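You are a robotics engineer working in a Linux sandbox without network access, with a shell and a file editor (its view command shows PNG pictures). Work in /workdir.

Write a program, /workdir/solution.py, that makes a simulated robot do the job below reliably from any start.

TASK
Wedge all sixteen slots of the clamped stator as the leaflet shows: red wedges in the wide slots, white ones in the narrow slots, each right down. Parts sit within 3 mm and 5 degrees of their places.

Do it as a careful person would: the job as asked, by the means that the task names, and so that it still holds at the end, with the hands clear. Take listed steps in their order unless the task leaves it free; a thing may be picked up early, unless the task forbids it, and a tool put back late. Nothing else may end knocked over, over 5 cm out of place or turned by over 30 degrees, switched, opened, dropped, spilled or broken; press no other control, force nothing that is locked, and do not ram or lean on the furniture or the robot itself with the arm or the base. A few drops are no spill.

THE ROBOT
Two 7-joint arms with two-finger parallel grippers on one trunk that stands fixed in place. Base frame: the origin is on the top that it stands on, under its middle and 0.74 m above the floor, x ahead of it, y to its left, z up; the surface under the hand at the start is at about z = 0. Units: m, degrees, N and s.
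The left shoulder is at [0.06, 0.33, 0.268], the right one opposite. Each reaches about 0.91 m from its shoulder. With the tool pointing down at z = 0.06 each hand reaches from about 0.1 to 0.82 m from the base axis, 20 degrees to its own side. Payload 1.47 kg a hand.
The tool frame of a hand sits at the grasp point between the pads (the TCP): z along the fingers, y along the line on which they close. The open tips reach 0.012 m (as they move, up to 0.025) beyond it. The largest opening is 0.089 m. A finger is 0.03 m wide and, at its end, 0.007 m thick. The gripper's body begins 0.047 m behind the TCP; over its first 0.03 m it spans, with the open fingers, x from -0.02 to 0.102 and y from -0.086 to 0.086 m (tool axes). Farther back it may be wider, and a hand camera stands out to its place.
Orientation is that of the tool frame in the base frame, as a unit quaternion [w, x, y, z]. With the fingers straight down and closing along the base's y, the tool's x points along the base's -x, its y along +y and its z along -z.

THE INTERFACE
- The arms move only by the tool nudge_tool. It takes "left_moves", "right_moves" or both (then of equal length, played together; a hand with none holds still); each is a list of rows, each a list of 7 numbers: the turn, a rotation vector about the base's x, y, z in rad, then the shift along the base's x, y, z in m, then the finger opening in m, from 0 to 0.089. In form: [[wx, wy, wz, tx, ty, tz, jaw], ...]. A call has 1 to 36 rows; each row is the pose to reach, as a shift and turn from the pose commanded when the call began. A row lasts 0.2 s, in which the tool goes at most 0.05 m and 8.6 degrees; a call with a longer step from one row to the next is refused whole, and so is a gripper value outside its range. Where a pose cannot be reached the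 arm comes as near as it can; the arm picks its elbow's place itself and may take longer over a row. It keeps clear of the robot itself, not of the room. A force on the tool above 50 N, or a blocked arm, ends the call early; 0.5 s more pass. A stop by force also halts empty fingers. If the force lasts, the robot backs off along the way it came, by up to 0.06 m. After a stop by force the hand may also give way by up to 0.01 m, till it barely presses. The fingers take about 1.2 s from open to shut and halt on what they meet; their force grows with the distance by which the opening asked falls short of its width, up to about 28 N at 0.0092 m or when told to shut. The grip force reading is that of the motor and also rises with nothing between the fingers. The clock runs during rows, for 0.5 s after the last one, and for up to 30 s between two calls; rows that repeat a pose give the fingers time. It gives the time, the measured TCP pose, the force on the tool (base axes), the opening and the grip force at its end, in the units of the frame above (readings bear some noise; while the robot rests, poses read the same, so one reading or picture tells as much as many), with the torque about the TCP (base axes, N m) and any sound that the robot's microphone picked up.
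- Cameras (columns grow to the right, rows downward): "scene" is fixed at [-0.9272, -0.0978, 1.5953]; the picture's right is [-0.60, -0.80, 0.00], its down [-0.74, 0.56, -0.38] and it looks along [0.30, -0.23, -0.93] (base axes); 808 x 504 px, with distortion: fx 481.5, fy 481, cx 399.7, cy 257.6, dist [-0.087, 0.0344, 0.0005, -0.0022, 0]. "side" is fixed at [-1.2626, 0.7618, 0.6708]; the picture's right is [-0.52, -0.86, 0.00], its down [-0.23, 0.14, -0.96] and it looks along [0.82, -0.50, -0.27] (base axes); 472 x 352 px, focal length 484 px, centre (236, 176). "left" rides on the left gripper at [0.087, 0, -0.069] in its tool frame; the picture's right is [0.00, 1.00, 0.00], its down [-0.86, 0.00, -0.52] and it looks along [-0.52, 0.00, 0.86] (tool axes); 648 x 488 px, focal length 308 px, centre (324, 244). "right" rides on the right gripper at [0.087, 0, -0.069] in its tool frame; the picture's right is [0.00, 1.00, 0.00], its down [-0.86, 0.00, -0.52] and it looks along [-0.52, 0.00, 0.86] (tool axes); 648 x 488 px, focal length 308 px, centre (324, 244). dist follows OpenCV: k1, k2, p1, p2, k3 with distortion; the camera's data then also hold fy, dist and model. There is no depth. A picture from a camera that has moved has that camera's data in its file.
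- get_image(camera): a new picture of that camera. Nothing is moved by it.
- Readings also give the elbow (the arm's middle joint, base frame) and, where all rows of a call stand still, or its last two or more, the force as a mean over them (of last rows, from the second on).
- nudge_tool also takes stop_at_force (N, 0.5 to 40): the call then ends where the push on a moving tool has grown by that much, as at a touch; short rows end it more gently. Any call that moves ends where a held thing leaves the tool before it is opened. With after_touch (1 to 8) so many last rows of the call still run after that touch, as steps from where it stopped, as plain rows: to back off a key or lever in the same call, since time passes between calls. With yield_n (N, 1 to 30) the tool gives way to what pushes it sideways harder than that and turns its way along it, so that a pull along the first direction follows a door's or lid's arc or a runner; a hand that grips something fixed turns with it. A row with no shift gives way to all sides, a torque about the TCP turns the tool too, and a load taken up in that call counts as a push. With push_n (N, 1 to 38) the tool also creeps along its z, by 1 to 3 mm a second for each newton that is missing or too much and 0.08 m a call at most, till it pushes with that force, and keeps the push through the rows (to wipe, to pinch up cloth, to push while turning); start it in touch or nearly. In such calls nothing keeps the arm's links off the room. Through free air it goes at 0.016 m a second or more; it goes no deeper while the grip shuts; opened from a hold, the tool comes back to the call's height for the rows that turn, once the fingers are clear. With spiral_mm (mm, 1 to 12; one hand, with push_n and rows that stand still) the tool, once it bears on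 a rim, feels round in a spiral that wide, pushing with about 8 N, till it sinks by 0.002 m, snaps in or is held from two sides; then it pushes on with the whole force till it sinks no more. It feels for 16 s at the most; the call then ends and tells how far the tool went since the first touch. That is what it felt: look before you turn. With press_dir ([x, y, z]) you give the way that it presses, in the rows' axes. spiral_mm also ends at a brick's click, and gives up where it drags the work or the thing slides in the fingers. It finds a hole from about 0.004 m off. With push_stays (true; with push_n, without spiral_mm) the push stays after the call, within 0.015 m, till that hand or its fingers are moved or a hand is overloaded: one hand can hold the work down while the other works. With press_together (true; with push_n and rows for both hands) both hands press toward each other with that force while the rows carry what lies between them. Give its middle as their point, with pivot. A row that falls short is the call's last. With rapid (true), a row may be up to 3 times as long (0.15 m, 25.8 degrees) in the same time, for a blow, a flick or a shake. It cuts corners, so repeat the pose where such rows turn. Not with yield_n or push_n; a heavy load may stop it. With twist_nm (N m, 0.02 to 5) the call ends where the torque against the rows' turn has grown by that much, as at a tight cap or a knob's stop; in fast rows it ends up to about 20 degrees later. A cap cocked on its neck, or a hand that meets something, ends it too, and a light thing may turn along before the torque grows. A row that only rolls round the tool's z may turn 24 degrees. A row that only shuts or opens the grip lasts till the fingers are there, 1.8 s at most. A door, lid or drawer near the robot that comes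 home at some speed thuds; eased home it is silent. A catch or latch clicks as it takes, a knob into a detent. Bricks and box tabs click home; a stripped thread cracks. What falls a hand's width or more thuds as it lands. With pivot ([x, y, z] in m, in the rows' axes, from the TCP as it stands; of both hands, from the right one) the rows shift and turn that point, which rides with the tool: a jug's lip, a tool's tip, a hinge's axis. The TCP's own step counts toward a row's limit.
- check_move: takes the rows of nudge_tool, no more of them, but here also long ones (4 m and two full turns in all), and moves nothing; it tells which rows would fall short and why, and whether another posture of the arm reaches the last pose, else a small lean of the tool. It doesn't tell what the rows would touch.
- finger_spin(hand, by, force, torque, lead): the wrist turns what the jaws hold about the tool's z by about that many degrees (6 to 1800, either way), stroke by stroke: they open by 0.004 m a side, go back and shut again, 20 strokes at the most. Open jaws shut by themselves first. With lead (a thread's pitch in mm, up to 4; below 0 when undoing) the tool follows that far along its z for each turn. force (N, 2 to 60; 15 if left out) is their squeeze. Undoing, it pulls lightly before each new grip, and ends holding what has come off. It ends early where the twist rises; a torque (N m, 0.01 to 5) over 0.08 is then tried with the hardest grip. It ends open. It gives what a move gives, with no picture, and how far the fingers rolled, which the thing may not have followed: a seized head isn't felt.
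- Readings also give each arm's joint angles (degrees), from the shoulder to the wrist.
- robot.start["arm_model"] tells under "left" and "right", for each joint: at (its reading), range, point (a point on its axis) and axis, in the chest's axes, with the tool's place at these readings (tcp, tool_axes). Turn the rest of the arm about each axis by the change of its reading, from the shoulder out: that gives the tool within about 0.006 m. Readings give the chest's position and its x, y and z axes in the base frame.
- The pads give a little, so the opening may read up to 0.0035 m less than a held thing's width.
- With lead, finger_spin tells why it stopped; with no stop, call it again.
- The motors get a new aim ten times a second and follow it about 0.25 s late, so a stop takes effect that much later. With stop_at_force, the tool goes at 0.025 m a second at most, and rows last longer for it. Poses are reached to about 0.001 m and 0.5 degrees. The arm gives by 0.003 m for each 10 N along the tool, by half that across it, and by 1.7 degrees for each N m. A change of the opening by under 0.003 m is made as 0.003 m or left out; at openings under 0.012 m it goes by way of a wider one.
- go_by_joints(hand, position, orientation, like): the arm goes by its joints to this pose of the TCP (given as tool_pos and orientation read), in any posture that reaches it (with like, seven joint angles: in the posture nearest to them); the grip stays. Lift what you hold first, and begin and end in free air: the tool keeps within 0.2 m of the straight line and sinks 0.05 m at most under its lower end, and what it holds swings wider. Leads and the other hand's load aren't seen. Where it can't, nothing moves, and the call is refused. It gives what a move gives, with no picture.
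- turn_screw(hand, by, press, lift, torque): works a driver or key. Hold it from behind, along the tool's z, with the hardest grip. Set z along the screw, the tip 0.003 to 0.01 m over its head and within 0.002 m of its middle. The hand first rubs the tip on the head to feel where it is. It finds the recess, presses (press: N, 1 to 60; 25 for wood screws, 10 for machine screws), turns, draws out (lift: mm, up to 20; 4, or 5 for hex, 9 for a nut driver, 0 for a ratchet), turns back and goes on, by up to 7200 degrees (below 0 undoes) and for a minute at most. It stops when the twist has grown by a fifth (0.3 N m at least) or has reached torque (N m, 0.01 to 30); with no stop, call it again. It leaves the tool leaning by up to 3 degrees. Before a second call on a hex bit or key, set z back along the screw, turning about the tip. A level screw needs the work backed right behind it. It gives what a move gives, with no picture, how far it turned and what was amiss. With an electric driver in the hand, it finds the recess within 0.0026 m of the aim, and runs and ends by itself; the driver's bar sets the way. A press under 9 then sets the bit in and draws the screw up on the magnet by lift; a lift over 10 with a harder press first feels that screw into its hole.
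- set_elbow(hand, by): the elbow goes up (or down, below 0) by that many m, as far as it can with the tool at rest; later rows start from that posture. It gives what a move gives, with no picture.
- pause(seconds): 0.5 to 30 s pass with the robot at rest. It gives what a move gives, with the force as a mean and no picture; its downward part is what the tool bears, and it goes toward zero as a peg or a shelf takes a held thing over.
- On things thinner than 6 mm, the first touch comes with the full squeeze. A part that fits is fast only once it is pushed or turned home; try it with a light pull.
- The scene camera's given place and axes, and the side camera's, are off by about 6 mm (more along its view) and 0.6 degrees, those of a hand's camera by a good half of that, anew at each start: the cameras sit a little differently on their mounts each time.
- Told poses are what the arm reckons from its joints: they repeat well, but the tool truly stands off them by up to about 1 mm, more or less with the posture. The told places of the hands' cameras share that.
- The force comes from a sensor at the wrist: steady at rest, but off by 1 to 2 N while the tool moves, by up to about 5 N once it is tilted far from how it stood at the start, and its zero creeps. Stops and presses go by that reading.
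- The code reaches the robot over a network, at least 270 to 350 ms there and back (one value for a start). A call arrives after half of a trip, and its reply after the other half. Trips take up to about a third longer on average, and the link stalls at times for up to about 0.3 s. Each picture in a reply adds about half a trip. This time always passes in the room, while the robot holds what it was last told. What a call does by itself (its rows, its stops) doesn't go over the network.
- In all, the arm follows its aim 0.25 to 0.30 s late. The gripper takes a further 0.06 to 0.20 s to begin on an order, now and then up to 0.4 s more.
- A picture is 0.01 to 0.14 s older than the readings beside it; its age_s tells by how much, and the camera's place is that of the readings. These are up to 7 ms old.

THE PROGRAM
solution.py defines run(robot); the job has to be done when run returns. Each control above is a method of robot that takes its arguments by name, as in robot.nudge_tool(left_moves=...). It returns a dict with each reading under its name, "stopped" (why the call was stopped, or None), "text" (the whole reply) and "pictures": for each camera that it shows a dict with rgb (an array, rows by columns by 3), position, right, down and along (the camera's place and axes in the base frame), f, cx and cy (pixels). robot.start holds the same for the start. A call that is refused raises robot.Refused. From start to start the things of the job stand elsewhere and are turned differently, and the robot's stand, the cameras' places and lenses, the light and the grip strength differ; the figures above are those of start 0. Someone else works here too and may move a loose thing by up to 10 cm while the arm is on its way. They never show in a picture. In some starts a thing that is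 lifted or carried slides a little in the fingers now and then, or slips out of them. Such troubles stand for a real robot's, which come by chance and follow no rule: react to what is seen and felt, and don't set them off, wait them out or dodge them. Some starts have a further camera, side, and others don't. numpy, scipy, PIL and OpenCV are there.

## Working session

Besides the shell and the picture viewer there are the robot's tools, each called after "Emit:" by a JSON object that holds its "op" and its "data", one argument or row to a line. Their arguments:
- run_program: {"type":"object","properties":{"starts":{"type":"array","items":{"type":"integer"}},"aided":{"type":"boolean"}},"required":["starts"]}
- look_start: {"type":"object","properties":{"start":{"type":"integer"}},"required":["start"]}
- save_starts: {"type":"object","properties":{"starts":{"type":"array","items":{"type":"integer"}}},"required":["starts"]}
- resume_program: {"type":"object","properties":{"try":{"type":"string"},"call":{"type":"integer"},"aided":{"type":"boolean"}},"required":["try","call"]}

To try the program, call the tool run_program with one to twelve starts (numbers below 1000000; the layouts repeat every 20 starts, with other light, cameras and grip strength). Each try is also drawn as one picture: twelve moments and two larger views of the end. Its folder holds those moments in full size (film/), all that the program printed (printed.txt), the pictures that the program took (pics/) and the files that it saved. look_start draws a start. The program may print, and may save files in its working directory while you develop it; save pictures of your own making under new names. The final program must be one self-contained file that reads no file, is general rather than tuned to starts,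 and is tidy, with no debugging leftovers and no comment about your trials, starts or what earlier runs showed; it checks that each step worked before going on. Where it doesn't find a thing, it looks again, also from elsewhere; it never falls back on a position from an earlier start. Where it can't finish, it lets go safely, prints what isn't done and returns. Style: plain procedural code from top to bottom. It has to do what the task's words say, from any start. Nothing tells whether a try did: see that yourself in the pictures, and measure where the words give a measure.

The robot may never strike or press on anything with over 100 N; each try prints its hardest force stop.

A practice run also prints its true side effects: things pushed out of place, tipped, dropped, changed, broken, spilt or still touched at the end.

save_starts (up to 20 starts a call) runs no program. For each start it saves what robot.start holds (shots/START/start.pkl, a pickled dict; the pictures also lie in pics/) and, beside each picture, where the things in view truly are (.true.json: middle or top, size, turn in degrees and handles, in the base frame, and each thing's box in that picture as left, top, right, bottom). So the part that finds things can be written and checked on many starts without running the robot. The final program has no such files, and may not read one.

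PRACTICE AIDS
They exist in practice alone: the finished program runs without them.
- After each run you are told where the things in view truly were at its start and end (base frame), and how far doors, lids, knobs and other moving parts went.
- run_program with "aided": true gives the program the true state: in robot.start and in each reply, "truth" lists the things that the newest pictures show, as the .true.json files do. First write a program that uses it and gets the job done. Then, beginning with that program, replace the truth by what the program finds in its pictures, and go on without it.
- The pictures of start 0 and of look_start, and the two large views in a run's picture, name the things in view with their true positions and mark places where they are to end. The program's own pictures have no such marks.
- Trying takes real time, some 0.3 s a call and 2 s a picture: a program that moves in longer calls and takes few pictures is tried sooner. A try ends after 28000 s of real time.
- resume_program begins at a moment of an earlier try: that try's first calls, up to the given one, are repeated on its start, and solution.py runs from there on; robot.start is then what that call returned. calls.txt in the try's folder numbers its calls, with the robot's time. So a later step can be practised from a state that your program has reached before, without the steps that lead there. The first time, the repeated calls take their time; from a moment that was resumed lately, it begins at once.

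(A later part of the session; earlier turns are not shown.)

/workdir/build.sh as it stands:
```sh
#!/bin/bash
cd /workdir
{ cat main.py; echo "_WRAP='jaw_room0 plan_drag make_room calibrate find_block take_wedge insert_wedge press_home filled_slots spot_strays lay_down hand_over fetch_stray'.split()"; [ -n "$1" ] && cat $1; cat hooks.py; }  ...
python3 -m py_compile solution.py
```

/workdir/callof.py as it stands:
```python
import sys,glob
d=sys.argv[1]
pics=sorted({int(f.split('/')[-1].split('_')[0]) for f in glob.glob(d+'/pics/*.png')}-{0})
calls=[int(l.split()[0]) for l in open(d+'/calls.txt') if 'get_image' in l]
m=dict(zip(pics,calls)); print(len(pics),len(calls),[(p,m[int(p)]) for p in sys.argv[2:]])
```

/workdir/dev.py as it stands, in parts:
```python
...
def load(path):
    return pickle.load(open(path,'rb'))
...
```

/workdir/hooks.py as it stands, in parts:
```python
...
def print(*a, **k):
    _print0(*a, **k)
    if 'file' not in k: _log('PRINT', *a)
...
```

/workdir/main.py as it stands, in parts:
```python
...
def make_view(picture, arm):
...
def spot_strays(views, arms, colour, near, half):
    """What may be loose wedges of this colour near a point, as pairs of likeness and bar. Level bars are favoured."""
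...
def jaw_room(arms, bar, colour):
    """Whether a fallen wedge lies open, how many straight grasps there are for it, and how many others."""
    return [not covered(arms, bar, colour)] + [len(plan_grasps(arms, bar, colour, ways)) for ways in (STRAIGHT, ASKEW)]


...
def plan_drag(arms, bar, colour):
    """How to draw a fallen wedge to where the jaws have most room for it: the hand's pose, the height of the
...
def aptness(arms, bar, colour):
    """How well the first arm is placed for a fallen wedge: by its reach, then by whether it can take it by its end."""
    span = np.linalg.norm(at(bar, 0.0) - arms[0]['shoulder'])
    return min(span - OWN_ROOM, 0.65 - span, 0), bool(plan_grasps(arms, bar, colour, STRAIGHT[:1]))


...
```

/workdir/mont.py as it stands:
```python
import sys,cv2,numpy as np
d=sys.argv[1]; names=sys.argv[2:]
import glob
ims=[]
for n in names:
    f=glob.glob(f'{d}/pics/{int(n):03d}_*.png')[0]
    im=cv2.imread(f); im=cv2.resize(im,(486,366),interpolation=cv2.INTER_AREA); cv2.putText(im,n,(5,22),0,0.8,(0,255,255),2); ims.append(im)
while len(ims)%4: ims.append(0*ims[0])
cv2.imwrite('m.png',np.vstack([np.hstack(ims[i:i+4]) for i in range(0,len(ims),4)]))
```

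View /workdir/m.png

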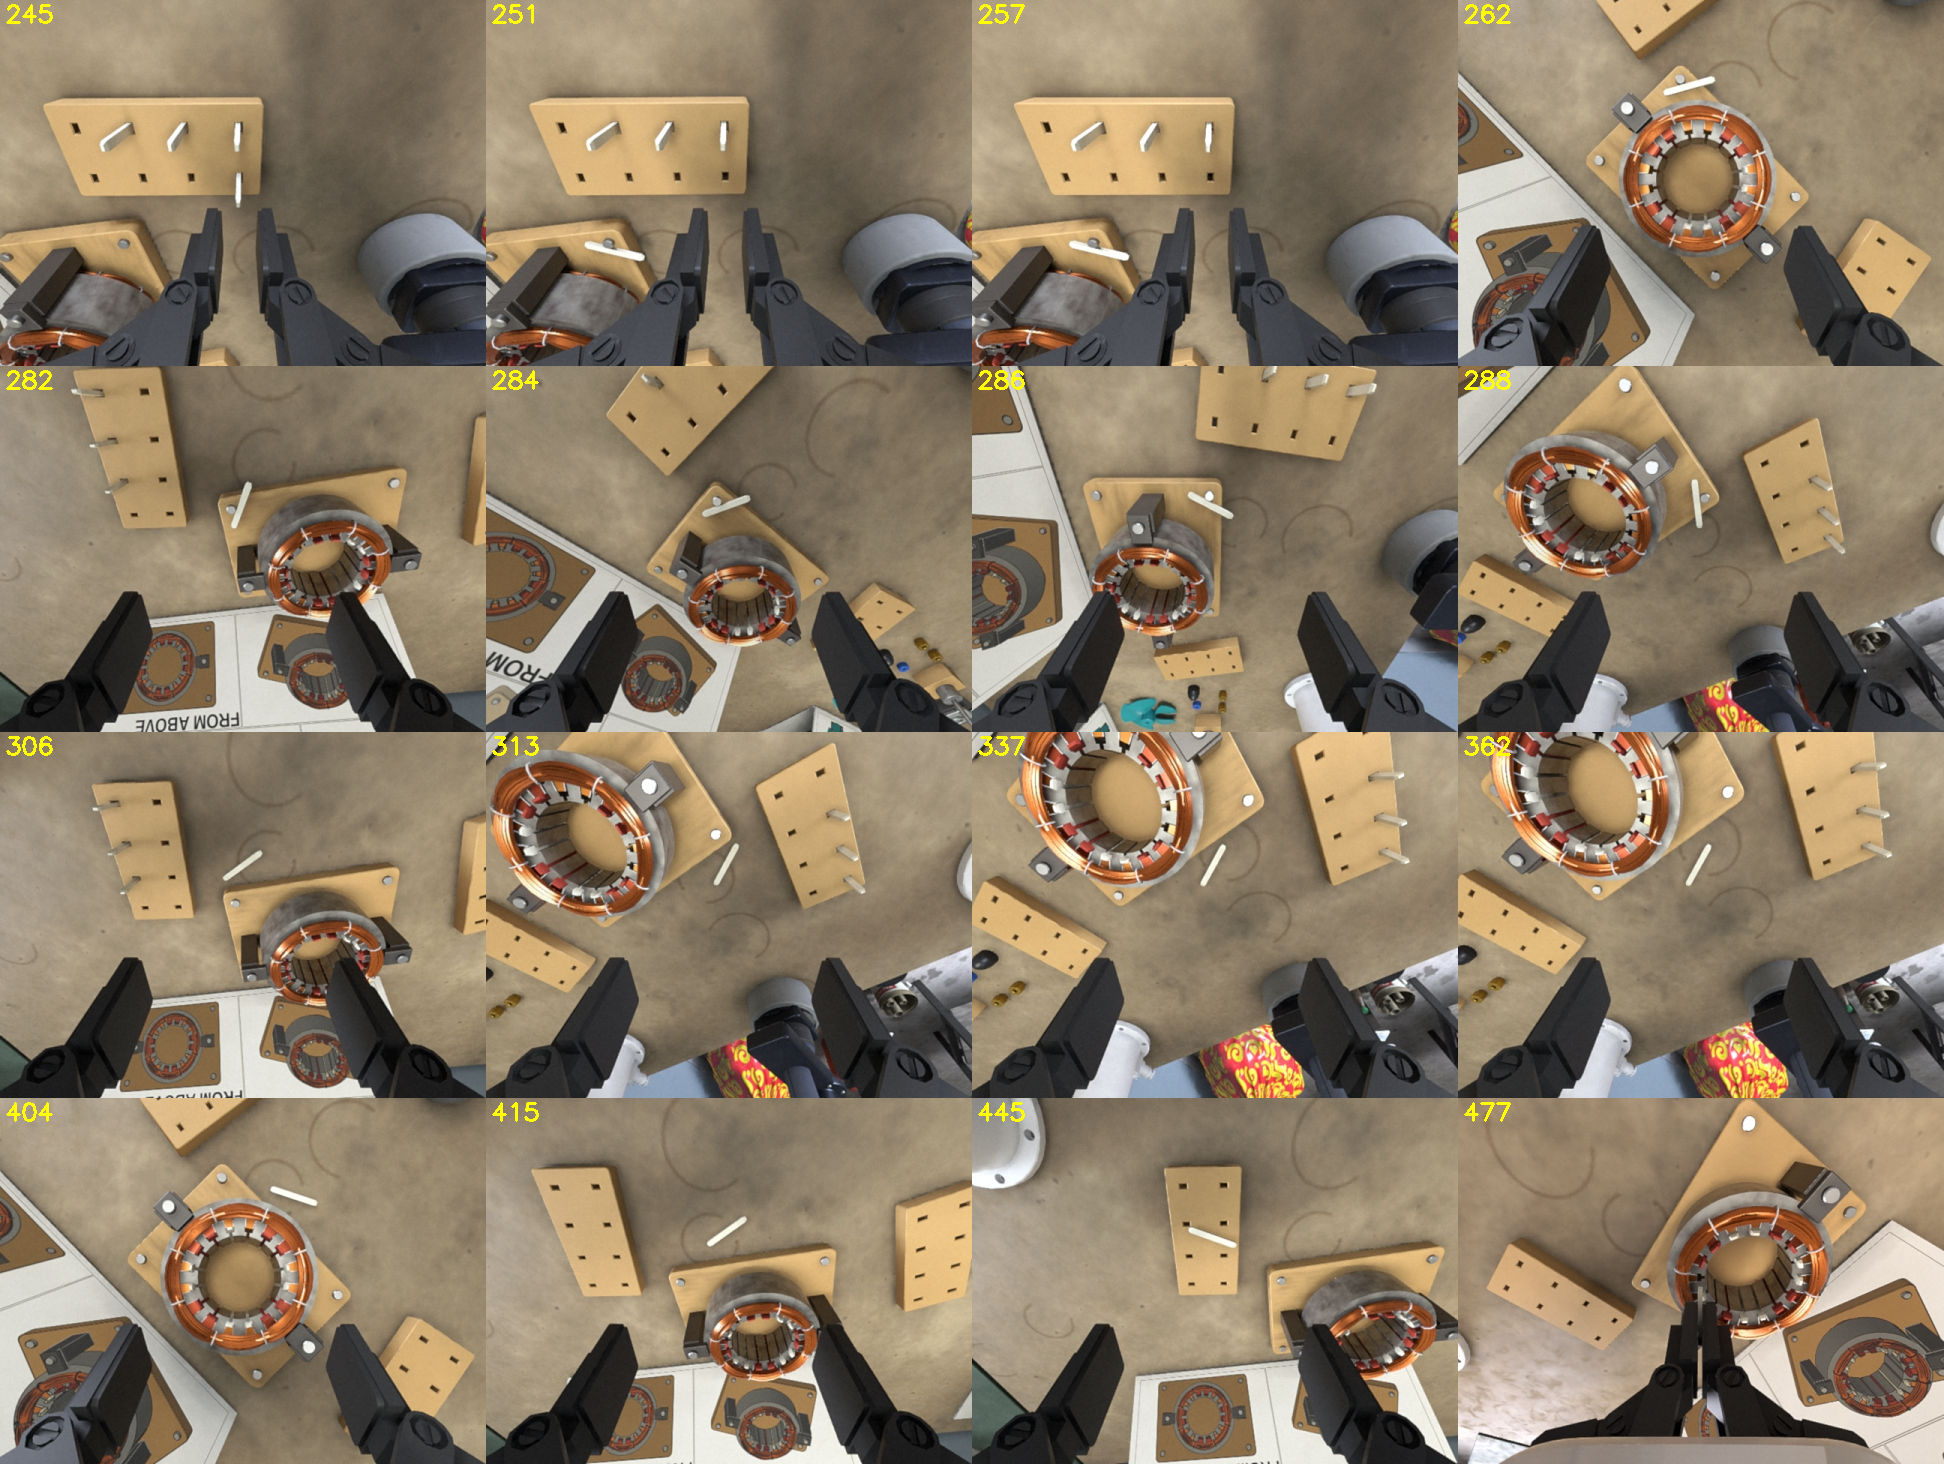

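```bash
cd /workdir && python3 callof.py runs/038_start127 321; python3 callof.py runs/038_start127 337; python3 callof.py runs/038_start127 345; python3 callof.py runs/038_start127 362;  python3 callof.py runs/038_start127 369; sed -n '225,330p' runs/038_start127/calls.txt | cut -c1-80 | paste - - - | column -t -s$'\t'; ls runs/038_start127; ls x*.py; cat x13.py | head -40
```

```text
112 112 [('321', 274)]
112 112 [('337', 290)]
112 112 [('345', 297)]
112 112 [('362', 313)]
112 112 [('369', 320)]
calls.txt
film
film.png
pics
printed.txt
solution.py
x1.py
x10.py
x11.py
x12.py
x13.py
x14.py
x2.py
x3.py
x4.py
x5.py
x6.py
x7.py
x8.py
x9.py
import pickle as _p
def _TEST(robot):
    s0 = _p.load(open('/workdir/shots/0/start.pkl', 'rb')) if 'arm_model' not in robot.start else None
    if s0: robot.start = dict(robot.start, arm_model=s0['arm_model'])
    r0, l0 = _p.load(open('/workdir/runs/033_start117/arms.pkl', 'rb'))
    r = new_arm(robot, 'right', -1); r.update(mount=r0['mount'], stator=r0['stator'])
    for az, pitch, rad, z in ((215, -30, 0.10, 0.10), (215, -42, 0.11, 0.085), (150, -25, 0.10, 0.10)):
        yaw = np.radians(az - 180)
        try:
            travel(robot, r, at(r['stator'], z) - rad * heading(yaw), (yaw, np.radians(pitch), 0), OPEN)
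        except Trouble as t: print(t)
        look(robot, r)
    move(robot, r, at(r['aim'], 0.2))bash: column: command not found
```

```bash
cd /workdir && ./build.sh && echo built
```

```text
built
```

Emit:
{"op": "run_program", "data": {
  "starts": [125,127],
  "aided": true
}}

```text
start 125: the program ran to its end; ended at 754 s after 283 calls; force stops 0; side effects: none; picture: runs/039_start125/film.png
truly, at the start (base frame, m): narrow wedge middle [0.331, -0.162, 0.026], turned -86.0 degrees; narrow wedge middle [0.333, -0.2, 0.026], turned -86.0 degrees; narrow wedge middle [0.366, -0.159, 0.026], turned -86.0 degrees; narrow wedge middle [0.369, -0.197, 0.026], turned -86.0 degrees; narrow wedge middle [0.402, -0.157, 0.026], turned -86.0 degrees; narrow wedge middle [0.405, -0.195, 0.026], turned -86.0 degrees; wide wedge middle [0.254, 0.219, 0.026], turned -79.0 degrees; wide wedge middle [0.261, 0.181, 0.026], turned -79.0 degrees; narrow wedge middle [0.438, -0.154, 0.026], turned -86.0 degrees; narrow wedge middle [0.441, -0.192, 0.026], turned -86.0 degrees; spinner nut middle [0.302, 0.322, 0.012], turned -90.0 degrees; stator leaflet middle [0.597, -0.039, 0.133], turned -85.0 degrees; narrow wedge block middle [0.386, -0.177, 0.009], turned -86.0 degrees; fan impeller middle [0.402, 0.415, 0.011], turned -90.0 degrees; drive collar middle [0.298, 0.38, 0.005], turned -90.0 degrees; small thumb nut middle [0.245, 0.337, 0.007], turned -90.0 degrees
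truly, at the end (base frame, m): wide wedge middle [0.362, 0.003, 0.052], turned 79.0 degrees; wide wedge middle [0.318, -0.026, 0.052], turned 169.0 degrees; narrow wedge middle [0.356, -0.011, 0.052], turned -124.0 degrees; narrow wedge middle [0.345, 0.041, 0.052], turned -34.0 degrees; wide wedge middle [0.332, -0.026, 0.052], turned -169.0 degrees; wide wedge middle [0.289, 0.017, 0.052], turned -101.0 degrees; narrow wedge middle [0.304, -0.021, 0.052], turned -34.0 degrees; narrow wedge middle [0.346, -0.021, 0.052], turned -146.0 degrees; wide wedge middle [0.288, 0.003, 0.052], turned -79.0 degrees; wide wedge middle [0.332, 0.047, 0.052], turned -11.0 degrees; narrow wedge middle [0.294, 0.031, 0.052], turned -124.0 degrees; narrow wedge middle [0.294, -0.011, 0.052], turned -56.0 degrees; wide wedge middle [0.318, 0.047, 0.052], turned 11.0 degrees; wide wedge middle [0.361, 0.017, 0.052], turned -79.0 degrees; narrow wedge middle [0.356, 0.031, 0.052], turned -56.0 degrees; narrow wedge middle [0.304, 0.041, 0.052], turned -146.0 degrees
All eight red wedges are in and down.
All eight white wedges are in and down.

start 127: the program ran to its end; ended at 719 s after 274 calls; force stops 0; side effects: none; picture: runs/039_start127/film.png
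truly, at the start (base frame, m): wide wedge middle [0.237, 0.189, 0.026], turned -78.0 degrees; wide wedge middle [0.272, 0.196, 0.026], turned -78.0 degrees; wide wedge middle [0.307, 0.203, 0.026], turned -78.0 degrees; wide wedge middle [0.335, 0.247, 0.026], turned -78.0 degrees; wide wedge middle [0.343, 0.21, 0.026], turned -78.0 degrees; stator leaflet middle [0.524, -0.1, 0.133], turned -91.0 degrees; wide wedge block middle [0.286, 0.218, 0.009], turned -78.0 degrees; spinner nut middle [0.302, 0.322, 0.012], turned -90.0 degrees; fan impeller middle [0.402, 0.415, 0.011], turned -90.0 degrees; motor rotor middle [0.275, 0.455, 0.065], turned -90.0 degrees; narrow wedge block middle [0.208, -0.149, 0.009], turned -98.0 degrees; rotor block middle [0.275, 0.455, 0.013], turned -90.0 degrees; fan motor leaflet middle [0.583, 0.58, 0.133], turned -90.0 degrees
truly, at the end (base frame, m): wide wedge middle [0.361, 0.003, 0.052], turned -101.0 degrees; wide wedge middle [0.332, -0.026, 0.052], turned 11.0 degrees; narrow wedge middle [0.294, -0.011, 0.052], turned -56.0 degrees; narrow wedge middle [0.356, -0.011, 0.052], turned 56.0 degrees; wide wedge middle [0.318, -0.026, 0.052], turned -11.0 degrees; wide wedge middle [0.288, 0.003, 0.052], turned -79.0 degrees; narrow wedge middle [0.294, 0.031, 0.052], turned -124.0 degrees; narrow wedge middle [0.346, -0.021, 0.052], turned -146.0 degrees; wide wedge middle [0.289, 0.017, 0.052], turned -101.0 degrees; wide wedge middle [0.318, 0.047, 0.052], turned 11.0 degrees; narrow wedge middle [0.346, 0.041, 0.052], turned -34.0 degrees; narrow wedge middle [0.304, -0.021, 0.052], turned -34.0 degrees; wide wedge middle [0.332, 0.047, 0.052], turned -11.0 degrees; wide wedge middle [0.361, 0.017, 0.052], turned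 -79.0 degrees; narrow wedge middle [0.356, 0.031, 0.052], turned -56.0 degrees; narrow wedge middle [0.304, 0.041, 0.052], turned -146.0 degrees
All eight red wedges are in and down.
All eight white wedges are in and down.
```

```bash
cd /workdir && sed -n '262,322p' runs/038_start127/calls.txt | cut -c1-60 | paste - - - ; ls runs/039_start127/*.pkl | tail -4; cat x12.py | head -40
```

```text
262 678.8 s nudge_tool	263 679.2 s get_image	264 682.4 s nudge_tool
265 682.7 s get_image	266 686.2 s nudge_tool	267 686.5 s get_image
268 699.6 s nudge_tool	269 706.3 s nudge_tool	270 707.6 s nudge_tool
271 711.1 s nudge_tool	272 712.9 s nudge_tool	273 718.2 s nudge_tool
274 718.6 s get_image	275 722.2 s nudge_tool	276 722.5 s get_image
277 725.8 s nudge_tool	278 726.1 s get_image	279 729.3 s nudge_tool
280 729.6 s get_image	281 733.1 s nudge_tool	282 733.4 s get_image
283 742.2 s nudge_tool	284 742.5 s get_image	285 745.8 s nudge_tool
286 746.1 s get_image	287 749.3 s nudge_tool	288 749.6 s get_image
289 753.1 s nudge_tool	290 753.4 s get_image	291 766.3 s nudge_tool
292 772.9 s nudge_tool	293 774.2 s nudge_tool	294 776.2 s nudge_tool
295 778.1 s nudge_tool	296 783.3 s nudge_tool	297 783.6 s get_image
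298 787.3 s nudge_tool	299 787.6 s get_image	300 790.9 s nudge_tool
301 791.2 s get_image	302 794.5 s nudge_tool	303 794.8 s get_image
304 798.2 s nudge_tool	305 798.5 s get_image	306 807.6 s nudge_tool
307 807.9 s get_image	308 811.2 s nudge_tool	309 811.5 s get_image
310 814.7 s nudge_tool	311 815.0 s get_image	312 818.5 s nudge_tool
313 818.8 s get_image	314 832.9 s nudge_tool	315 839.5 s nudge_tool
316 840.8 s nudge_tool	317 842.1 s nudge_tool	318 844.0 s nudge_tool
319 849.6 s nudge_tool	320 850.0 s get_image	321 853.4 s nudge_tool
322 855.3 s nudge_tool		
runs/039_start127/v0229.pkl
runs/039_start127/v0235.pkl
runs/039_start127/v0241.pkl
runs/039_start127/v0270.pkl
def _errs(robot, arm):
    truth = robot.get_image(camera=arm['name']).get('truth') or []
    c = np.round(np.array(arm['stator'][:2]) / 0.005) * 0.005; out = {}
    for t in truth:
        if t['name'].endswith('wedge') and t['centre'][2] > 0.045 and t['centre'][2] < 0.1:
            d = np.array(t['centre'][:2]) - c; k = round((np.degrees(np.arctan2(d[1], d[0])) - 11.25) / 22.5)
            s = round((11.25 + 22.5 * k - np.degrees(arm['stator'][2]) - 11.25) / 22.5) % 16
            out[s] = ((t['yaw'] - (11.25 + 22.5 * k + 90) + 90) % 180 - 90, t['centre'][2], t['tilt'])
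    return out
def square_up(robot, arm, slot):
    mouth, out, _ = slot_pose(arm, arm['stator'], slot)
    before = at(mouth - 0.021 * out, mouth[2] + 0.004 + FINGER_REACH)
    travel(robot, arm, before, (handy_yaw(arm, np.arctan2(out[1], out[0])), 0, 0), SHUT, 0.12)
    r = move(robot, arm, before + 0.008 * out, step=0.001, touch=3.0)
    _log('SQ', slot, round(1000 * (arm['pos'] - mouth) @ out, 1), round(arm['force'] @ out, 1), r is not None)
    move(robot, arm, before)
_ws = wedge_slots
def wedge_slots(robot, arms, owner, filled):
    _ws(robot, arms, owner, filled)
    if owner['colour'] == 'white':
        arm = arms[0]
        a = _errs(robot, arm)
        for slot in sorted(filled):
            square_up(robot, arm, slot)
        filled_slots(robot, arm)
        b = _errs(robot, arm)
        _log('TW', [(k, a[k][0], b[k][0]) for k in sorted(a) if k in b and k % 4 in (1, 2)])
        _log('TR', [(k, a[k][0], b[k][0]) for k in sorted(a) if k in b and k % 4 in (0, 3)])
        _log('TZ', sorted({v[1:] for v in b.values()}))
```

```bash
cd /workdir && ls runs/038_start125/pics | grep png | awk -F_ '$1>125 && $1<460 {printf "%s%s ", $1, substr($2,1,1)}'; echo; python3 mont.py runs/038_start125 136 149 160 166 275 286 288 292 339 345 353 368 378 393 407 457
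```

```text
129r 136r 142r 149r 151r 153r 155r 157r 160r 162r 164r 166r 194l 210r 215r 221r 228r 259r 269l 275l 281l 286l 288l 290l 292l 294l 297l 299l 301l 303l 305l 307l 309l 311l 314l 316l 318l 320l 322l 324l 326l 328l 331l 333l 335l 337l 339l 341l 343l 345l 353l 355l 357l 359l 361l 364l 366l 368l 370l 378l 381l 383l 385l 387l 389l 391l 393l 395l 407l 409l 411l 413l 415l 426r 428r 430r 432r 457l 
```

View /workdir/m.png

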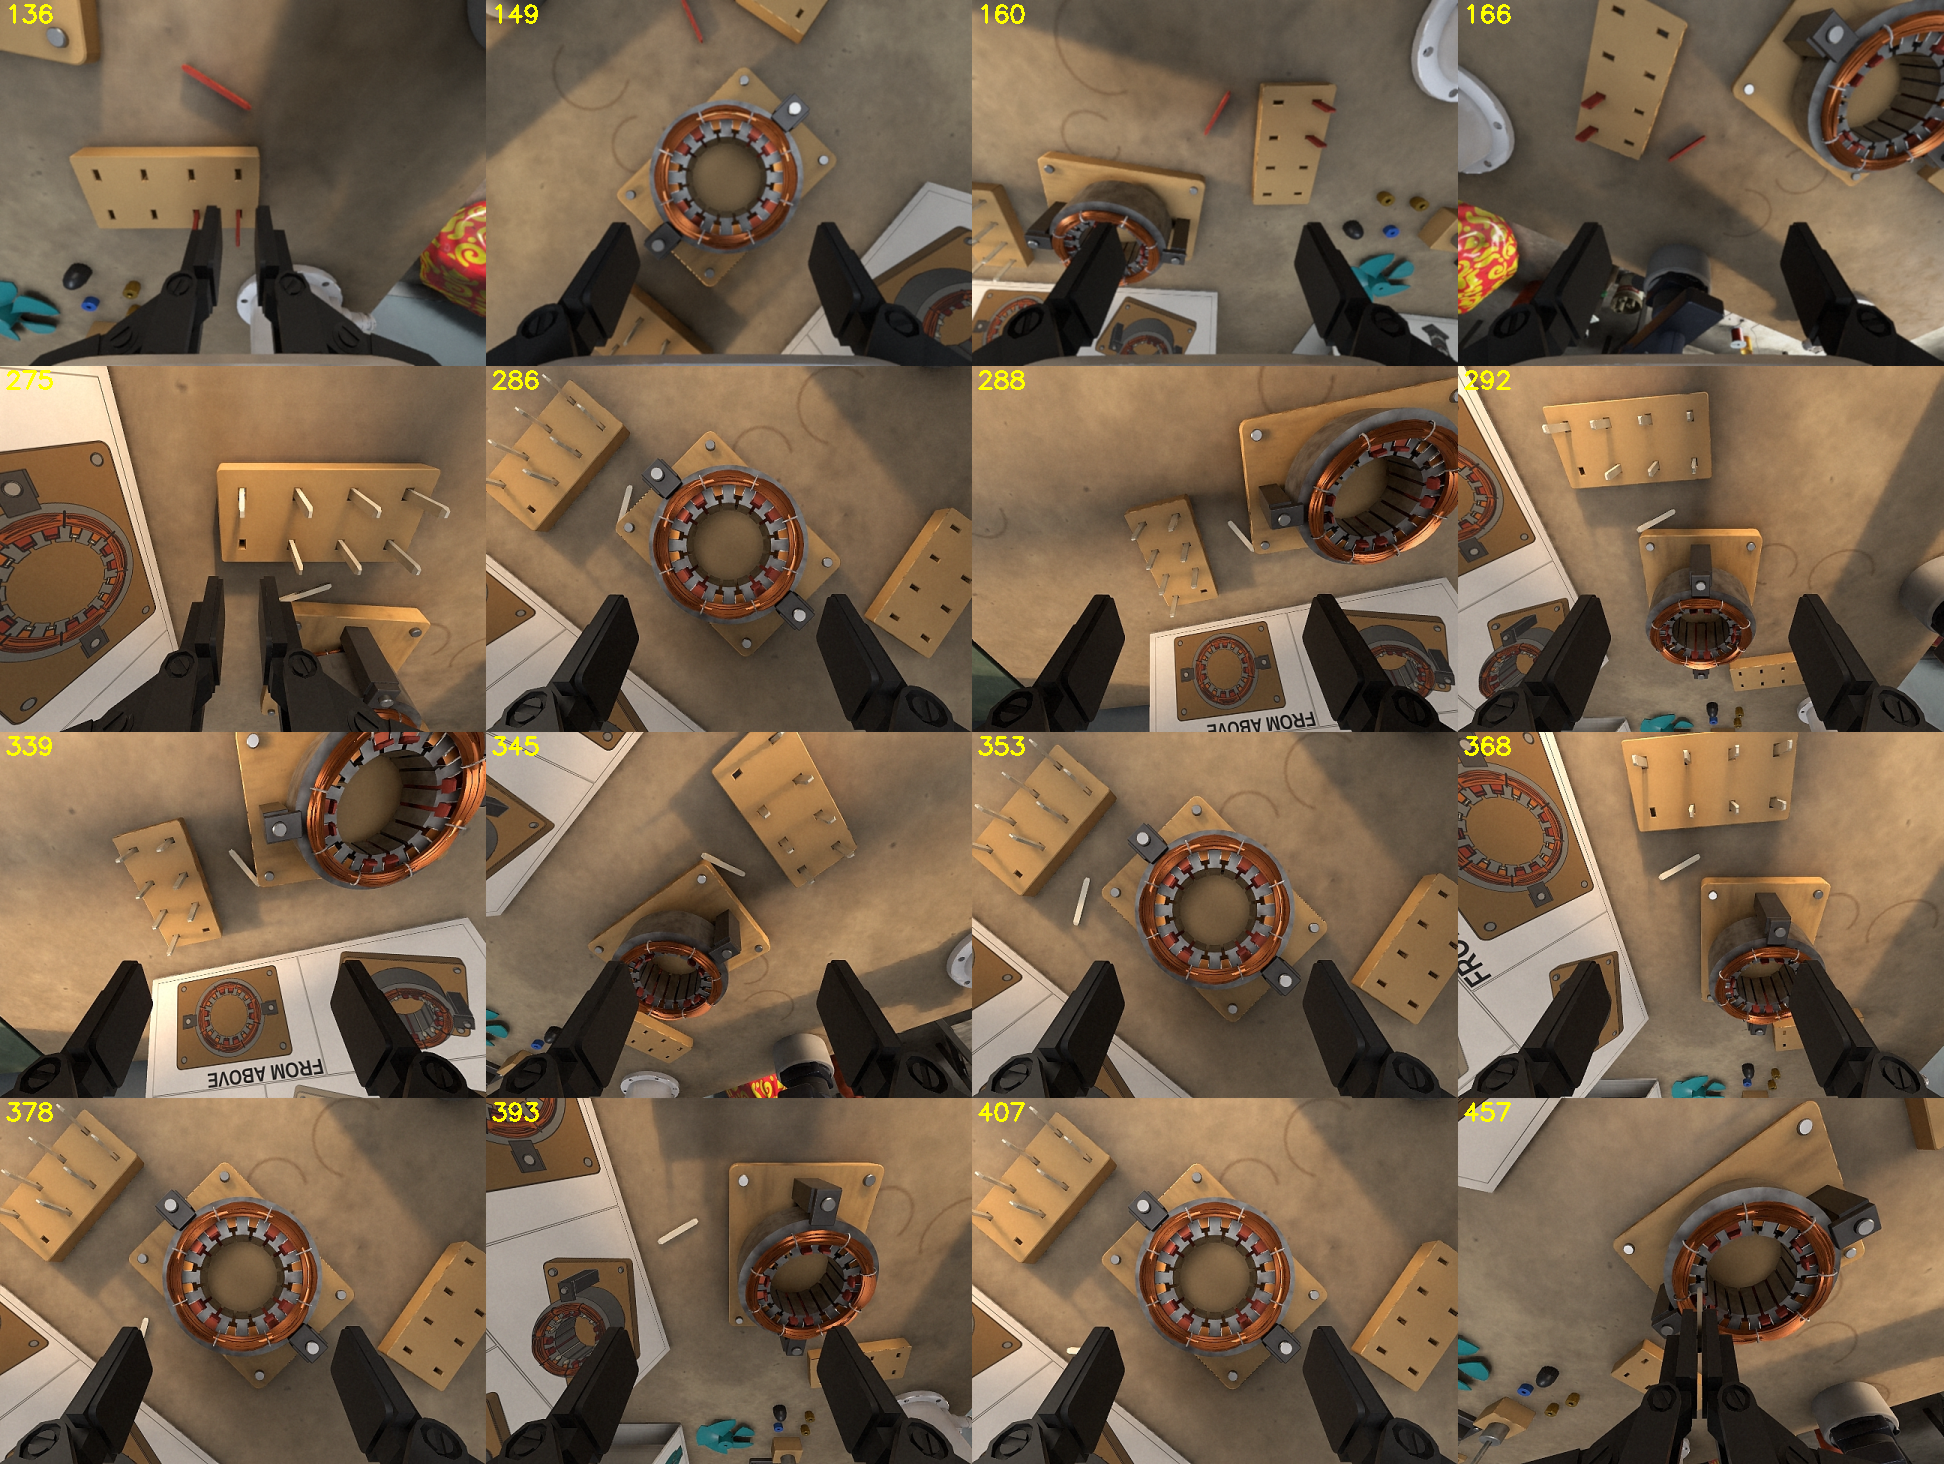

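```bash
cd /workdir && cat > t_empty.py <<'E'
import pickle,glob,numpy as np,warnings
warnings.simplefilter('error')
import main as m
fs=sorted(glob.glob('runs/039_start127/v*.pkl'))
P=[pickle.load(open(f,'rb')) for f in fs]
l=[p for p in P if p[1]['name']=='left'][-1][1]; r=[p for p in P if p[1]['name']=='right'][-1][1]
views=[m.make_view(p[0],dict(p[1],mount=l['mount'])) for p in P if p[1]['name']=='left' and p[3]=='calibrate'][:4]
arms=[l,r]
for c in ('red','white'):
    for near,half in (([0.2,0.0,0],0.01),([0.2,0.0,0],0.04),([0.9,0.9,0],0.04),([0.3,0,0],0.2)):
        print(c,near,half,[round(s,2) for s,b in m.spot_strays(views,arms,c,np.array(near,float),half)])
# planners on odd bars
for bar in ([0.33,0.01,0.052,0,0,1],[0.5,0.0,0.0014,1,0,0],[0.1,0.0,0.0014,0,1,0],[0.325,0.01,0.0274,1,0,0],[0.06,0.33,0.0014,1,0,0]):
    bar=np.array(bar,float)
    print(bar,m.jaw_room(arms,bar,'red'),m.plan_drag(arms,bar,'red') is not None,m.aptness(arms,bar,'red'))
E
python3 t_empty.py; cp main.py solution.py; cmp main.py solution.py && grep -nE "open\(|pickle|truth|debug|TODO|start [0-9]" solution.py
```

```text
red [0.2, 0.0, 0] 0.01 []
red [0.2, 0.0, 0] 0.04 []
red [0.9, 0.9, 0] 0.04 []
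red [0.3, 0, 0] 0.2 []
white [0.2, 0.0, 0] 0.01 []
white [0.2, 0.0, 0] 0.04 []
white [0.9, 0.9, 0] 0.04 []
white [0.3, 0, 0] 0.2 []
[0.33  0.01  0.052 0.    0.    1.   ] [True, 12, 58] False (0, False)
[0.5    0.     0.0014 1.     0.     0.    ] [True, 0, 0] False (0, False)
[0.1    0.     0.0014 0.     1.     0.    ] [True, 0, 24] True (0, False)
[0.325  0.01   0.0274 1.     0.     0.    ] [True, 6, 3] False (0, False)
[0.06   0.33   0.0014 1.     0.     0.    ] [True, 0, 0] False (np.float64(-0.33), False)
Exception ignored in: <_io.FileIO name='runs/039_start127/v0006.pkl' mode='rb' closefd=True>
Traceback (most recent call last):
  File "/workdir/t_empty.py", line 5, in <module>
    P=[pickle.load(open(f,'rb')) for f in fs]
ResourceWarning: unclosed file <_io.BufferedReader name='runs/039_start127/v0006.pkl'>
Exception ignored in: <_io.FileIO name='runs/039_start127/v0008.pkl' mode='rb' closefd=True>
Traceback (most recent call last):
  File "/workdir/t_empty.py", line 5, in <module>
    P=[pickle.load(open(f,'rb')) for f in fs]
ResourceWarning: unclosed file <_io.BufferedReader name='runs/039_start127/v0008.pkl'>
Exception ignored in: <_io.FileIO name='runs/039_start127/v0012.pkl' mode='rb' closefd=True>
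Traceback (most recent call last):
  File "/workdir/t_empty.py", line 5, in <module>
    P=[pickle.load(open(f,'rb')) for f in fs]
ResourceWarning: unclosed file <_io.BufferedReader name='runs/039_start127/v0012.pkl'>
Exception ignored in: <_io.FileIO name='runs/039_start127/v0014.pkl' mode='rb' closefd=True>
Traceback (most recent call last):
  File "/workdir/t_empty.py", line 5, in <module>
    P=[pickle.load(open(f,'rb')) for f in fs]
ResourceWarning: unclosed file <_io.BufferedReader name='runs/039_start127/v0014.pkl'>
Exception ignored in: <_io.FileIO name='runs/039_start127/v0016.pkl' mode='rb' closefd=True>
Traceback (most recent call last):
  File "/workdir/t_empty.py", line 5, in <module>
    P=[pickle.load(open(f,'rb')) for f in fs]
ResourceWarning: unclosed file <_io.BufferedReader name='runs/039_start127/v0016.pkl'>
Exception ignored in: <_io.FileIO name='runs/039_start127/v0018.pkl' mode='rb' closefd=True>
Traceback (most recent call last):
  File "/workdir/t_empty.py", line 5, in <module>
    P=[pickle.load(open(f,'rb')) for f in fs]
ResourceWarning: unclosed file <_io.BufferedReader name='runs/039_start127/v0018.pkl'>
Exception ignored in: <_io.FileIO name='runs/039_start127/v0020.pkl' mode='rb' closefd=True>
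Traceback (most recent call last):
  File "/workdir/t_empty.py", line 5, in <module>
    P=[pickle.load(open(f,'rb')) for f in fs]
ResourceWarning: unclosed file <_io.BufferedReader name='runs/039_start127/v0020.pkl'>
Exception ignored in: <_io.FileIO name='runs/039_start127/v0022.pkl' mode='rb' closefd=True>
Traceback (most recent call last):
  File "/workdir/t_empty.py", line 5, in <module>
    P=[pickle.load(open(f,'rb')) for f in fs]
ResourceWarning: unclosed file <_io.BufferedReader name='runs/039_start127/v0022.pkl'>
Exception ignored in: <_io.FileIO name='runs/039_start127/v0024.pkl' mode='rb' closefd=True>
Traceback (most recent call last):
  File "/workdir/t_empty.py", line 5, in <module>
    P=[pickle.load(open(f,'rb')) for f in fs]
ResourceWarning: unclosed file <_io.BufferedReader name='runs/039_start127/v0024.pkl'>
Exception ignored in: <_io.FileIO name='runs/039_start127/v0026.pkl' mode='rb' closefd=True>
Traceback (most recent call last):
  File "/workdir/t_empty.py", line 5, in <module>
    P=[pickle.load(open(f,'rb')) for f in fs]
ResourceWarning: unclosed file <_io.BufferedReader name='runs/039_start127/v0026.pkl'>
Exception ignored in: <_io.FileIO name='runs/039_start127/v0033.pkl' mode='rb' closefd=True>
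Traceback (most recent call last):
  File "/workdir/t_empty.py", line 5, in <module>
    P=[pickle.load(open(f,'rb')) for f in fs]
ResourceWarning: unclosed file <_io.BufferedReader name='runs/039_start127/v0033.pkl'>
Exception ignored in: <_io.FileIO name='runs/039_start127/v0035.pkl' mode='rb' closefd=True>
Traceback (most recent call last):
  File "/workdir/t_empty.py", line 5, in <module>
    P=[pickle.load(open(f,'rb')) for f in fs]
ResourceWarning: unclosed file <_io.BufferedReader name='runs/039_start127/v0035.pkl'>
Exception ignored in: <_io.FileIO name='runs/039_start127/v0037.pkl' mode='rb' closefd=True>
Traceback (most recent call last):
  File "/workdir/t_empty.py", line 5, in <module>
    P=[pickle.load(open(f,'rb')) for f in fs]
ResourceWarning: unclosed file <_io.BufferedReader name='runs/039_start127/v0037.pkl'>
Exception ignored in: <_io.FileIO name='runs/039_start127/v0039.pkl' mode='rb' closefd=True>
Traceback (most recent call last):
  File "/workdir/t_empty.py", line 5, in <module>
    P=[pickle.load(open(f,'rb')) for f in fs]
ResourceWarning: unclosed file <_io.BufferedReader name='runs/039_start127/v0039.pkl'>
Exception ignored in: <_io.FileIO name='runs/039_start127/v0041.pkl' mode='rb' closefd=True>
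Traceback (most recent call last):
  File "/workdir/t_empty.py", line 5, in <module>
    P=[pickle.load(open(f,'rb')) for f in fs]
ResourceWarning: unclosed file <_io.BufferedReader name='runs/039_start127/v0041.pkl'>
Exception ignored in: <_io.FileIO name='runs/039_start127/v0043.pkl' mode='rb' closefd=True>
Traceback (most recent call last):
  File "/workdir/t_empty.py", line 5, in <module>
    P=[pickle.load(open(f,'rb')) for f in fs]
ResourceWarning: unclosed file <_io.BufferedReader name='runs/039_start127/v0043.pkl'>
Exception ignored in: <_io.FileIO name='runs/039_start127/v0045.pkl' mode='rb' closefd=True>
Traceback (most recent call last):
  File "/workdir/t_empty.py", line 5, in <module>
    P=[pickle.load(open(f,'rb')) for f in fs]
ResourceWarning: unclosed file <_io.BufferedReader name='runs/039_start127/v0045.pkl'>
Exception ignored in: <_io.FileIO name='runs/039_start127/v0047.pkl' mode='rb' closefd=True>
Traceback (most recent call last):
  File "/workdir/t_empty.py", line 5, in <module>
    P=[pickle.load(open(f,'rb')) for f in fs]
ResourceWarning: unclosed file <_io.BufferedReader name='runs/039_start127/v0047.pkl'>
Exception ignored in: <_io.FileIO name='runs/039_start127/v0050.pkl' mode='rb' closefd=True>
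Traceback (most recent call last):
  File "/workdir/t_empty.py", line 5, in <module>
    P=[pickle.load(open(f,'rb')) for f in fs]
ResourceWarning: unclosed file <_io.BufferedReader name='runs/039_start127/v0050.pkl'>
Exception ignored in: <_io.FileIO name='runs/039_start127/v0055.pkl' mode='rb' closefd=True>
Traceback (most recent call last):
  File "/workdir/t_empty.py", line 5, in <module>
    P=[pickle.load(open(f,'rb')) for f in fs]
ResourceWarning: unclosed file <_io.BufferedReader name='runs/039_start127/v0055.pkl'>
Exception ignored in: <_io.FileIO name='runs/039_start127/v0060.pkl' mode='rb' closefd=True>
Traceback (most recent call last):
  File "/workdir/t_empty.py", line 5, in <module>
    P=[pickle.load(open(f,'rb')) for f in fs]
ResourceWarning: unclosed file <_io.BufferedReader name='runs/039_start127/v0060.pkl'>
Exception ignored in: <_io.FileIO name='runs/039_start127/v0065.pkl' mode='rb' closefd=True>
Traceback (most recent call last):
  File "/workdir/t_empty.py", line 5, in <module>
    P=[pickle.load(open(f,'rb')) for f in fs]
ResourceWarning: unclosed file <_io.BufferedReader name='runs/039_start127/v0065.pkl'>
Exception ignored in: <_io.FileIO name='runs/039_start127/v0070.pkl' mode='rb' closefd=True>
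Traceback (most recent call last):
  File "/workdir/t_empty.py", line 5, in <module>
    P=[pickle.load(open(f,'rb')) for f in fs]
ResourceWarning: unclosed file <_io.BufferedReader name='runs/039_start127/v0070.pkl'>
Exception ignored in: <_io.FileIO name='runs/039_start127/v0075.pkl' mode='rb' closefd=True>
Traceback (most recent call last):
  File "/workdir/t_empty.py", line 5, in <module>
    P=[pickle.load(open(f,'rb')) for f in fs]
ResourceWarning: unclosed file <_io.BufferedReader name='runs/039_start127/v0075.pkl'>
Exception ignored in: <_io.FileIO name='runs/039_start127/v0080.pkl' mode='rb' closefd=True>
Traceback (most recent call last):
  File "/workdir/t_empty.py", line 5, in <module>
    P=[pickle.load(open(f,'rb')) for f in fs]
ResourceWarning: unclosed file <_io.BufferedReader name='runs/039_start127/v0080.pkl'>
Exception ignored in: <_io.FileIO name='runs/039_start127/v0085.pkl' mode='rb' closefd=True>
Traceback (most recent call last):
  File "/workdir/t_empty.py", line 5, in <module>
    P=[pickle.load(open(f,'rb')) for f in fs]
ResourceWarning: unclosed file <_io.BufferedReader name='runs/039_start127/v0085.pkl'>
Exception ignored in: <_io.FileIO name='runs/039_start127/v0090.pkl' mode='rb' closefd=True>
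Traceback (most recent call last):
  File "/workdir/t_empty.py", line 5, in <module>
    P=[pickle.load(open(f,'rb')) for f in fs]
ResourceWarning: unclosed file <_io.BufferedReader name='runs/039_start127/v0090.pkl'>
Exception ignored in: <_io.FileIO name='runs/039_start127/v0095.pkl' mode='rb' closefd=True>
Traceback (most recent call last):
  File "/workdir/t_empty.py", line 5, in <module>
    P=[pickle.load(open(f,'rb')) for f in fs]
ResourceWarning: unclosed file <_io.BufferedReader name='runs/039_start127/v0095.pkl'>
Exception ignored in: <_io.FileIO name='runs/039_start127/v0100.pkl' mode='rb' closefd=True>
Traceback (most recent call last):
  File "/workdir/t_empty.py", line 5, in <module>
    P=[pickle.load(open(f,'rb')) for f in fs]
ResourceWarning: unclosed file <_io.BufferedReader name='runs/039_start127/v0100.pkl'>
Exception ignored in: <_io.FileIO name='runs/039_start127/v0105.pkl' mode='rb' closefd=True>
Traceback (most recent call last):
  File "/workdir/t_empty.py", line 5, in <module>
    P=[pickle.load(open(f,'rb')) for f in fs]
ResourceWarning: unclosed file <_io.BufferedReader name='runs/039_start127/v0105.pkl'>
Exception ignored in: <_io.FileIO name='runs/039_start127/v0110.pkl' mode='rb' closefd=True>
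Traceback (most recent call last):
  File "/workdir/t_empty.py", line 5, in <module>
    P=[pickle.load(open(f,'rb')) for f in fs]
ResourceWarning: unclosed file <_io.BufferedReader name='runs/039_start127/v0110.pkl'>
Exception ignored in: <_io.FileIO name='runs/039_start127/v0115.pkl' mode='rb' closefd=True>
Traceback (most recent call last):
  File "/workdir/t_empty.py", line 5, in <module>
    P=[pickle.load(open(f,'rb')) for f in fs]
ResourceWarning: unclosed file <_io.BufferedReader name='runs/039_start127/v0115.pkl'>
Exception ignored in: <_io.FileIO name='runs/039_start127/v0120.pkl' mode='rb' closefd=True>
Traceback (most recent call last):
  File "/workdir/t_empty.py", line 5, in <module>
    P=[pickle.load(open(f,'rb')) for f in fs]
ResourceWarning: unclosed file <_io.BufferedReader name='runs/039_start127/v0120.pkl'>
Exception ignored in: <_io.FileIO name='runs/039_start127/v0125.pkl' mode='rb' closefd=True>
Traceback (most recent call last):
  File "/workdir/t_empty.py", line 5, in <module>
    P=[pickle.load(open(f,'rb')) for f in fs]
ResourceWarning: unclosed file <_io.BufferedReader name='runs/039_start127/v0125.pkl'>
Exception ignored in: <_io.FileIO name='runs/039_start127/v0154.pkl' mode='rb' closefd=True>
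Traceback (most recent call last):
  File "/workdir/t_empty.py", line 5, in <module>
    P=[pickle.load(open(f,'rb')) for f in fs]
ResourceWarning: unclosed file <_io.BufferedReader name='runs/039_start127/v0154.pkl'>
Exception ignored in: <_io.FileIO name='runs/039_start127/v0164.pkl' mode='rb' closefd=True>
Traceback (most recent call last):
  File "/workdir/t_empty.py", line 5, in <module>
    P=[pickle.load(open(f,'rb')) for f in fs]
ResourceWarning: unclosed file <_io.BufferedReader name='runs/039_start127/v0164.pkl'>
Exception ignored in: <_io.FileIO name='runs/039_start127/v0169.pkl' mode='rb' closefd=True>
Traceback (most recent call last):
  File "/workdir/t_empty.py", line 5, in <module>
    P=[pickle.load(open(f,'rb')) for f in fs]
ResourceWarning: unclosed file <_io.BufferedReader name='runs/039_start127/v0169.pkl'>
Exception ignored in: <_io.FileIO name='runs/039_start127/v0174.pkl' mode='rb' closefd=True>
Traceback (most recent call last):
  File "/workdir/t_empty.py", line 5, in <module>
    P=[pickle.load(open(f,'rb')) for f in fs]
ResourceWarning: unclosed file <_io.BufferedReader name='runs/039_start127/v0174.pkl'>
Exception ignored in: <_io.FileIO name='runs/039_start127/v0179.pkl' mode='rb' closefd=True>
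Traceback (most recent call last):
  File "/workdir/t_empty.py", line 5, in <module>
    P=[pickle.load(open(f,'rb')) for f in fs]
ResourceWarning: unclosed file <_io.BufferedReader name='runs/039_start127/v0179.pkl'>
Exception ignored in: <_io.FileIO name='runs/039_start127/v0184.pkl' mode='rb' closefd=True>
Traceback (most recent call last):
  File "/workdir/t_empty.py", line 5, in <module>
    P=[pickle.load(open(f,'rb')) for f in fs]
ResourceWarning: unclosed file <_io.BufferedReader name='runs/039_start127/v0184.pkl'>
Exception ignored in: <_io.FileIO name='runs/039_start127/v0189.pkl' mode='rb' closefd=True>
Traceback (most recent call last):
  File "/workdir/t_empty.py", line 5, in <module>
    P=[pickle.load(open(f,'rb')) for f in fs]
ResourceWarning: unclosed file <_io.BufferedReader name='runs/039_start127/v0189.pkl'>
Exception ignored in: <_io.FileIO name='runs/039_start127/v0194.pkl' mode='rb' closefd=True>
Traceback (most recent call last):
  File "/workdir/t_empty.py", line 5, in <module>
    P=[pickle.load(open(f,'rb')) for f in fs]
ResourceWarning: unclosed file <_io.BufferedReader name='runs/039_start127/v0194.pkl'>
Exception ignored in: <_io.FileIO name='runs/039_start127/v0199.pkl' mode='rb' closefd=True>
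Traceback (most recent call last):
  File "/workdir/t_empty.py", line 5, in <module>
    P=[pickle.load(open(f,'rb')) for f in fs]
ResourceWarning: unclosed file <_io.BufferedReader name='runs/039_start127/v0199.pkl'>
Exception ignored in: <_io.FileIO name='runs/039_start127/v0204.pkl' mode='rb' closefd=True>
Traceback (most recent call last):
  File "/workdir/t_empty.py", line 5, in <module>
    P=[pickle.load(open(f,'rb')) for f in fs]
ResourceWarning: unclosed file <_io.BufferedReader name='runs/039_start127/v0204.pkl'>
Exception ignored in: <_io.FileIO name='runs/039_start127/v0209.pkl' mode='rb' closefd=True>
Traceback (most recent call last):
  File "/workdir/t_empty.py", line 5, in <module>
    P=[pickle.load(open(f,'rb')) for f in fs]
ResourceWarning: unclosed file <_io.BufferedReader name='runs/039_start127/v0209.pkl'>
Exception ignored in: <_io.FileIO name='runs/039_start127/v0214.pkl' mode='rb' closefd=True>
Traceback (most recent call last):
  File "/workdir/t_empty.py", line 5, in <module>
    P=[pickle.load(open(f,'rb')) for f in fs]
ResourceWarning: unclosed file <_io.BufferedReader name='runs/039_start127/v0214.pkl'>
Exception ignored in: <_io.FileIO name='runs/039_start127/v0219.pkl' mode='rb' closefd=True>
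Traceback (most recent call last):
  File "/workdir/t_empty.py", line 5, in <module>
    P=[pickle.load(open(f,'rb')) for f in fs]
ResourceWarning: unclosed file <_io.BufferedReader name='runs/039_start127/v0219.pkl'>
Exception ignored in: <_io.FileIO name='runs/039_start127/v0224.pkl' mode='rb' closefd=True>
Traceback (most recent call last):
  File "/workdir/t_empty.py", line 5, in <module>
    P=[pickle.load(open(f,'rb')) for f in fs]
ResourceWarning: unclosed file <_io.BufferedReader name='runs/039_start127/v0224.pkl'>
Exception ignored in: <_io.FileIO name='runs/039_start127/v0229.pkl' mode='rb' closefd=True>
Traceback (most recent call last):
  File "/workdir/t_empty.py", line 5, in <module>
    P=[pickle.load(open(f,'rb')) for f in fs]
ResourceWarning: unclosed file <_io.BufferedReader name='runs/039_start127/v0229.pkl'>
Exception ignored in: <_io.FileIO name='runs/039_start127/v0235.pkl' mode='rb' closefd=True>
Traceback (most recent call last):
  File "/workdir/t_empty.py", line 5, in <module>
    P=[pickle.load(open(f,'rb')) for f in fs]
ResourceWarning: unclosed file <_io.BufferedReader name='runs/039_start127/v0235.pkl'>
Exception ignored in: <_io.FileIO name='runs/039_start127/v0241.pkl' mode='rb' closefd=True>
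Traceback (most recent call last):
  File "/workdir/t_empty.py", line 5, in <module>
    P=[pickle.load(open(f,'rb')) for f in fs]
ResourceWarning: unclosed file <_io.BufferedReader name='runs/039_start127/v0241.pkl'>
Exception ignored in: <_io.FileIO name='runs/039_start127/v0270.pkl' mode='rb' closefd=True>
Traceback (most recent call last):
  File "/workdir/t_empty.py", line 5, in <module>
    P=[pickle.load(open(f,'rb')) for f in fs]
ResourceWarning: unclosed file <_io.BufferedReader name='runs/039_start127/v0270.pkl'>
```

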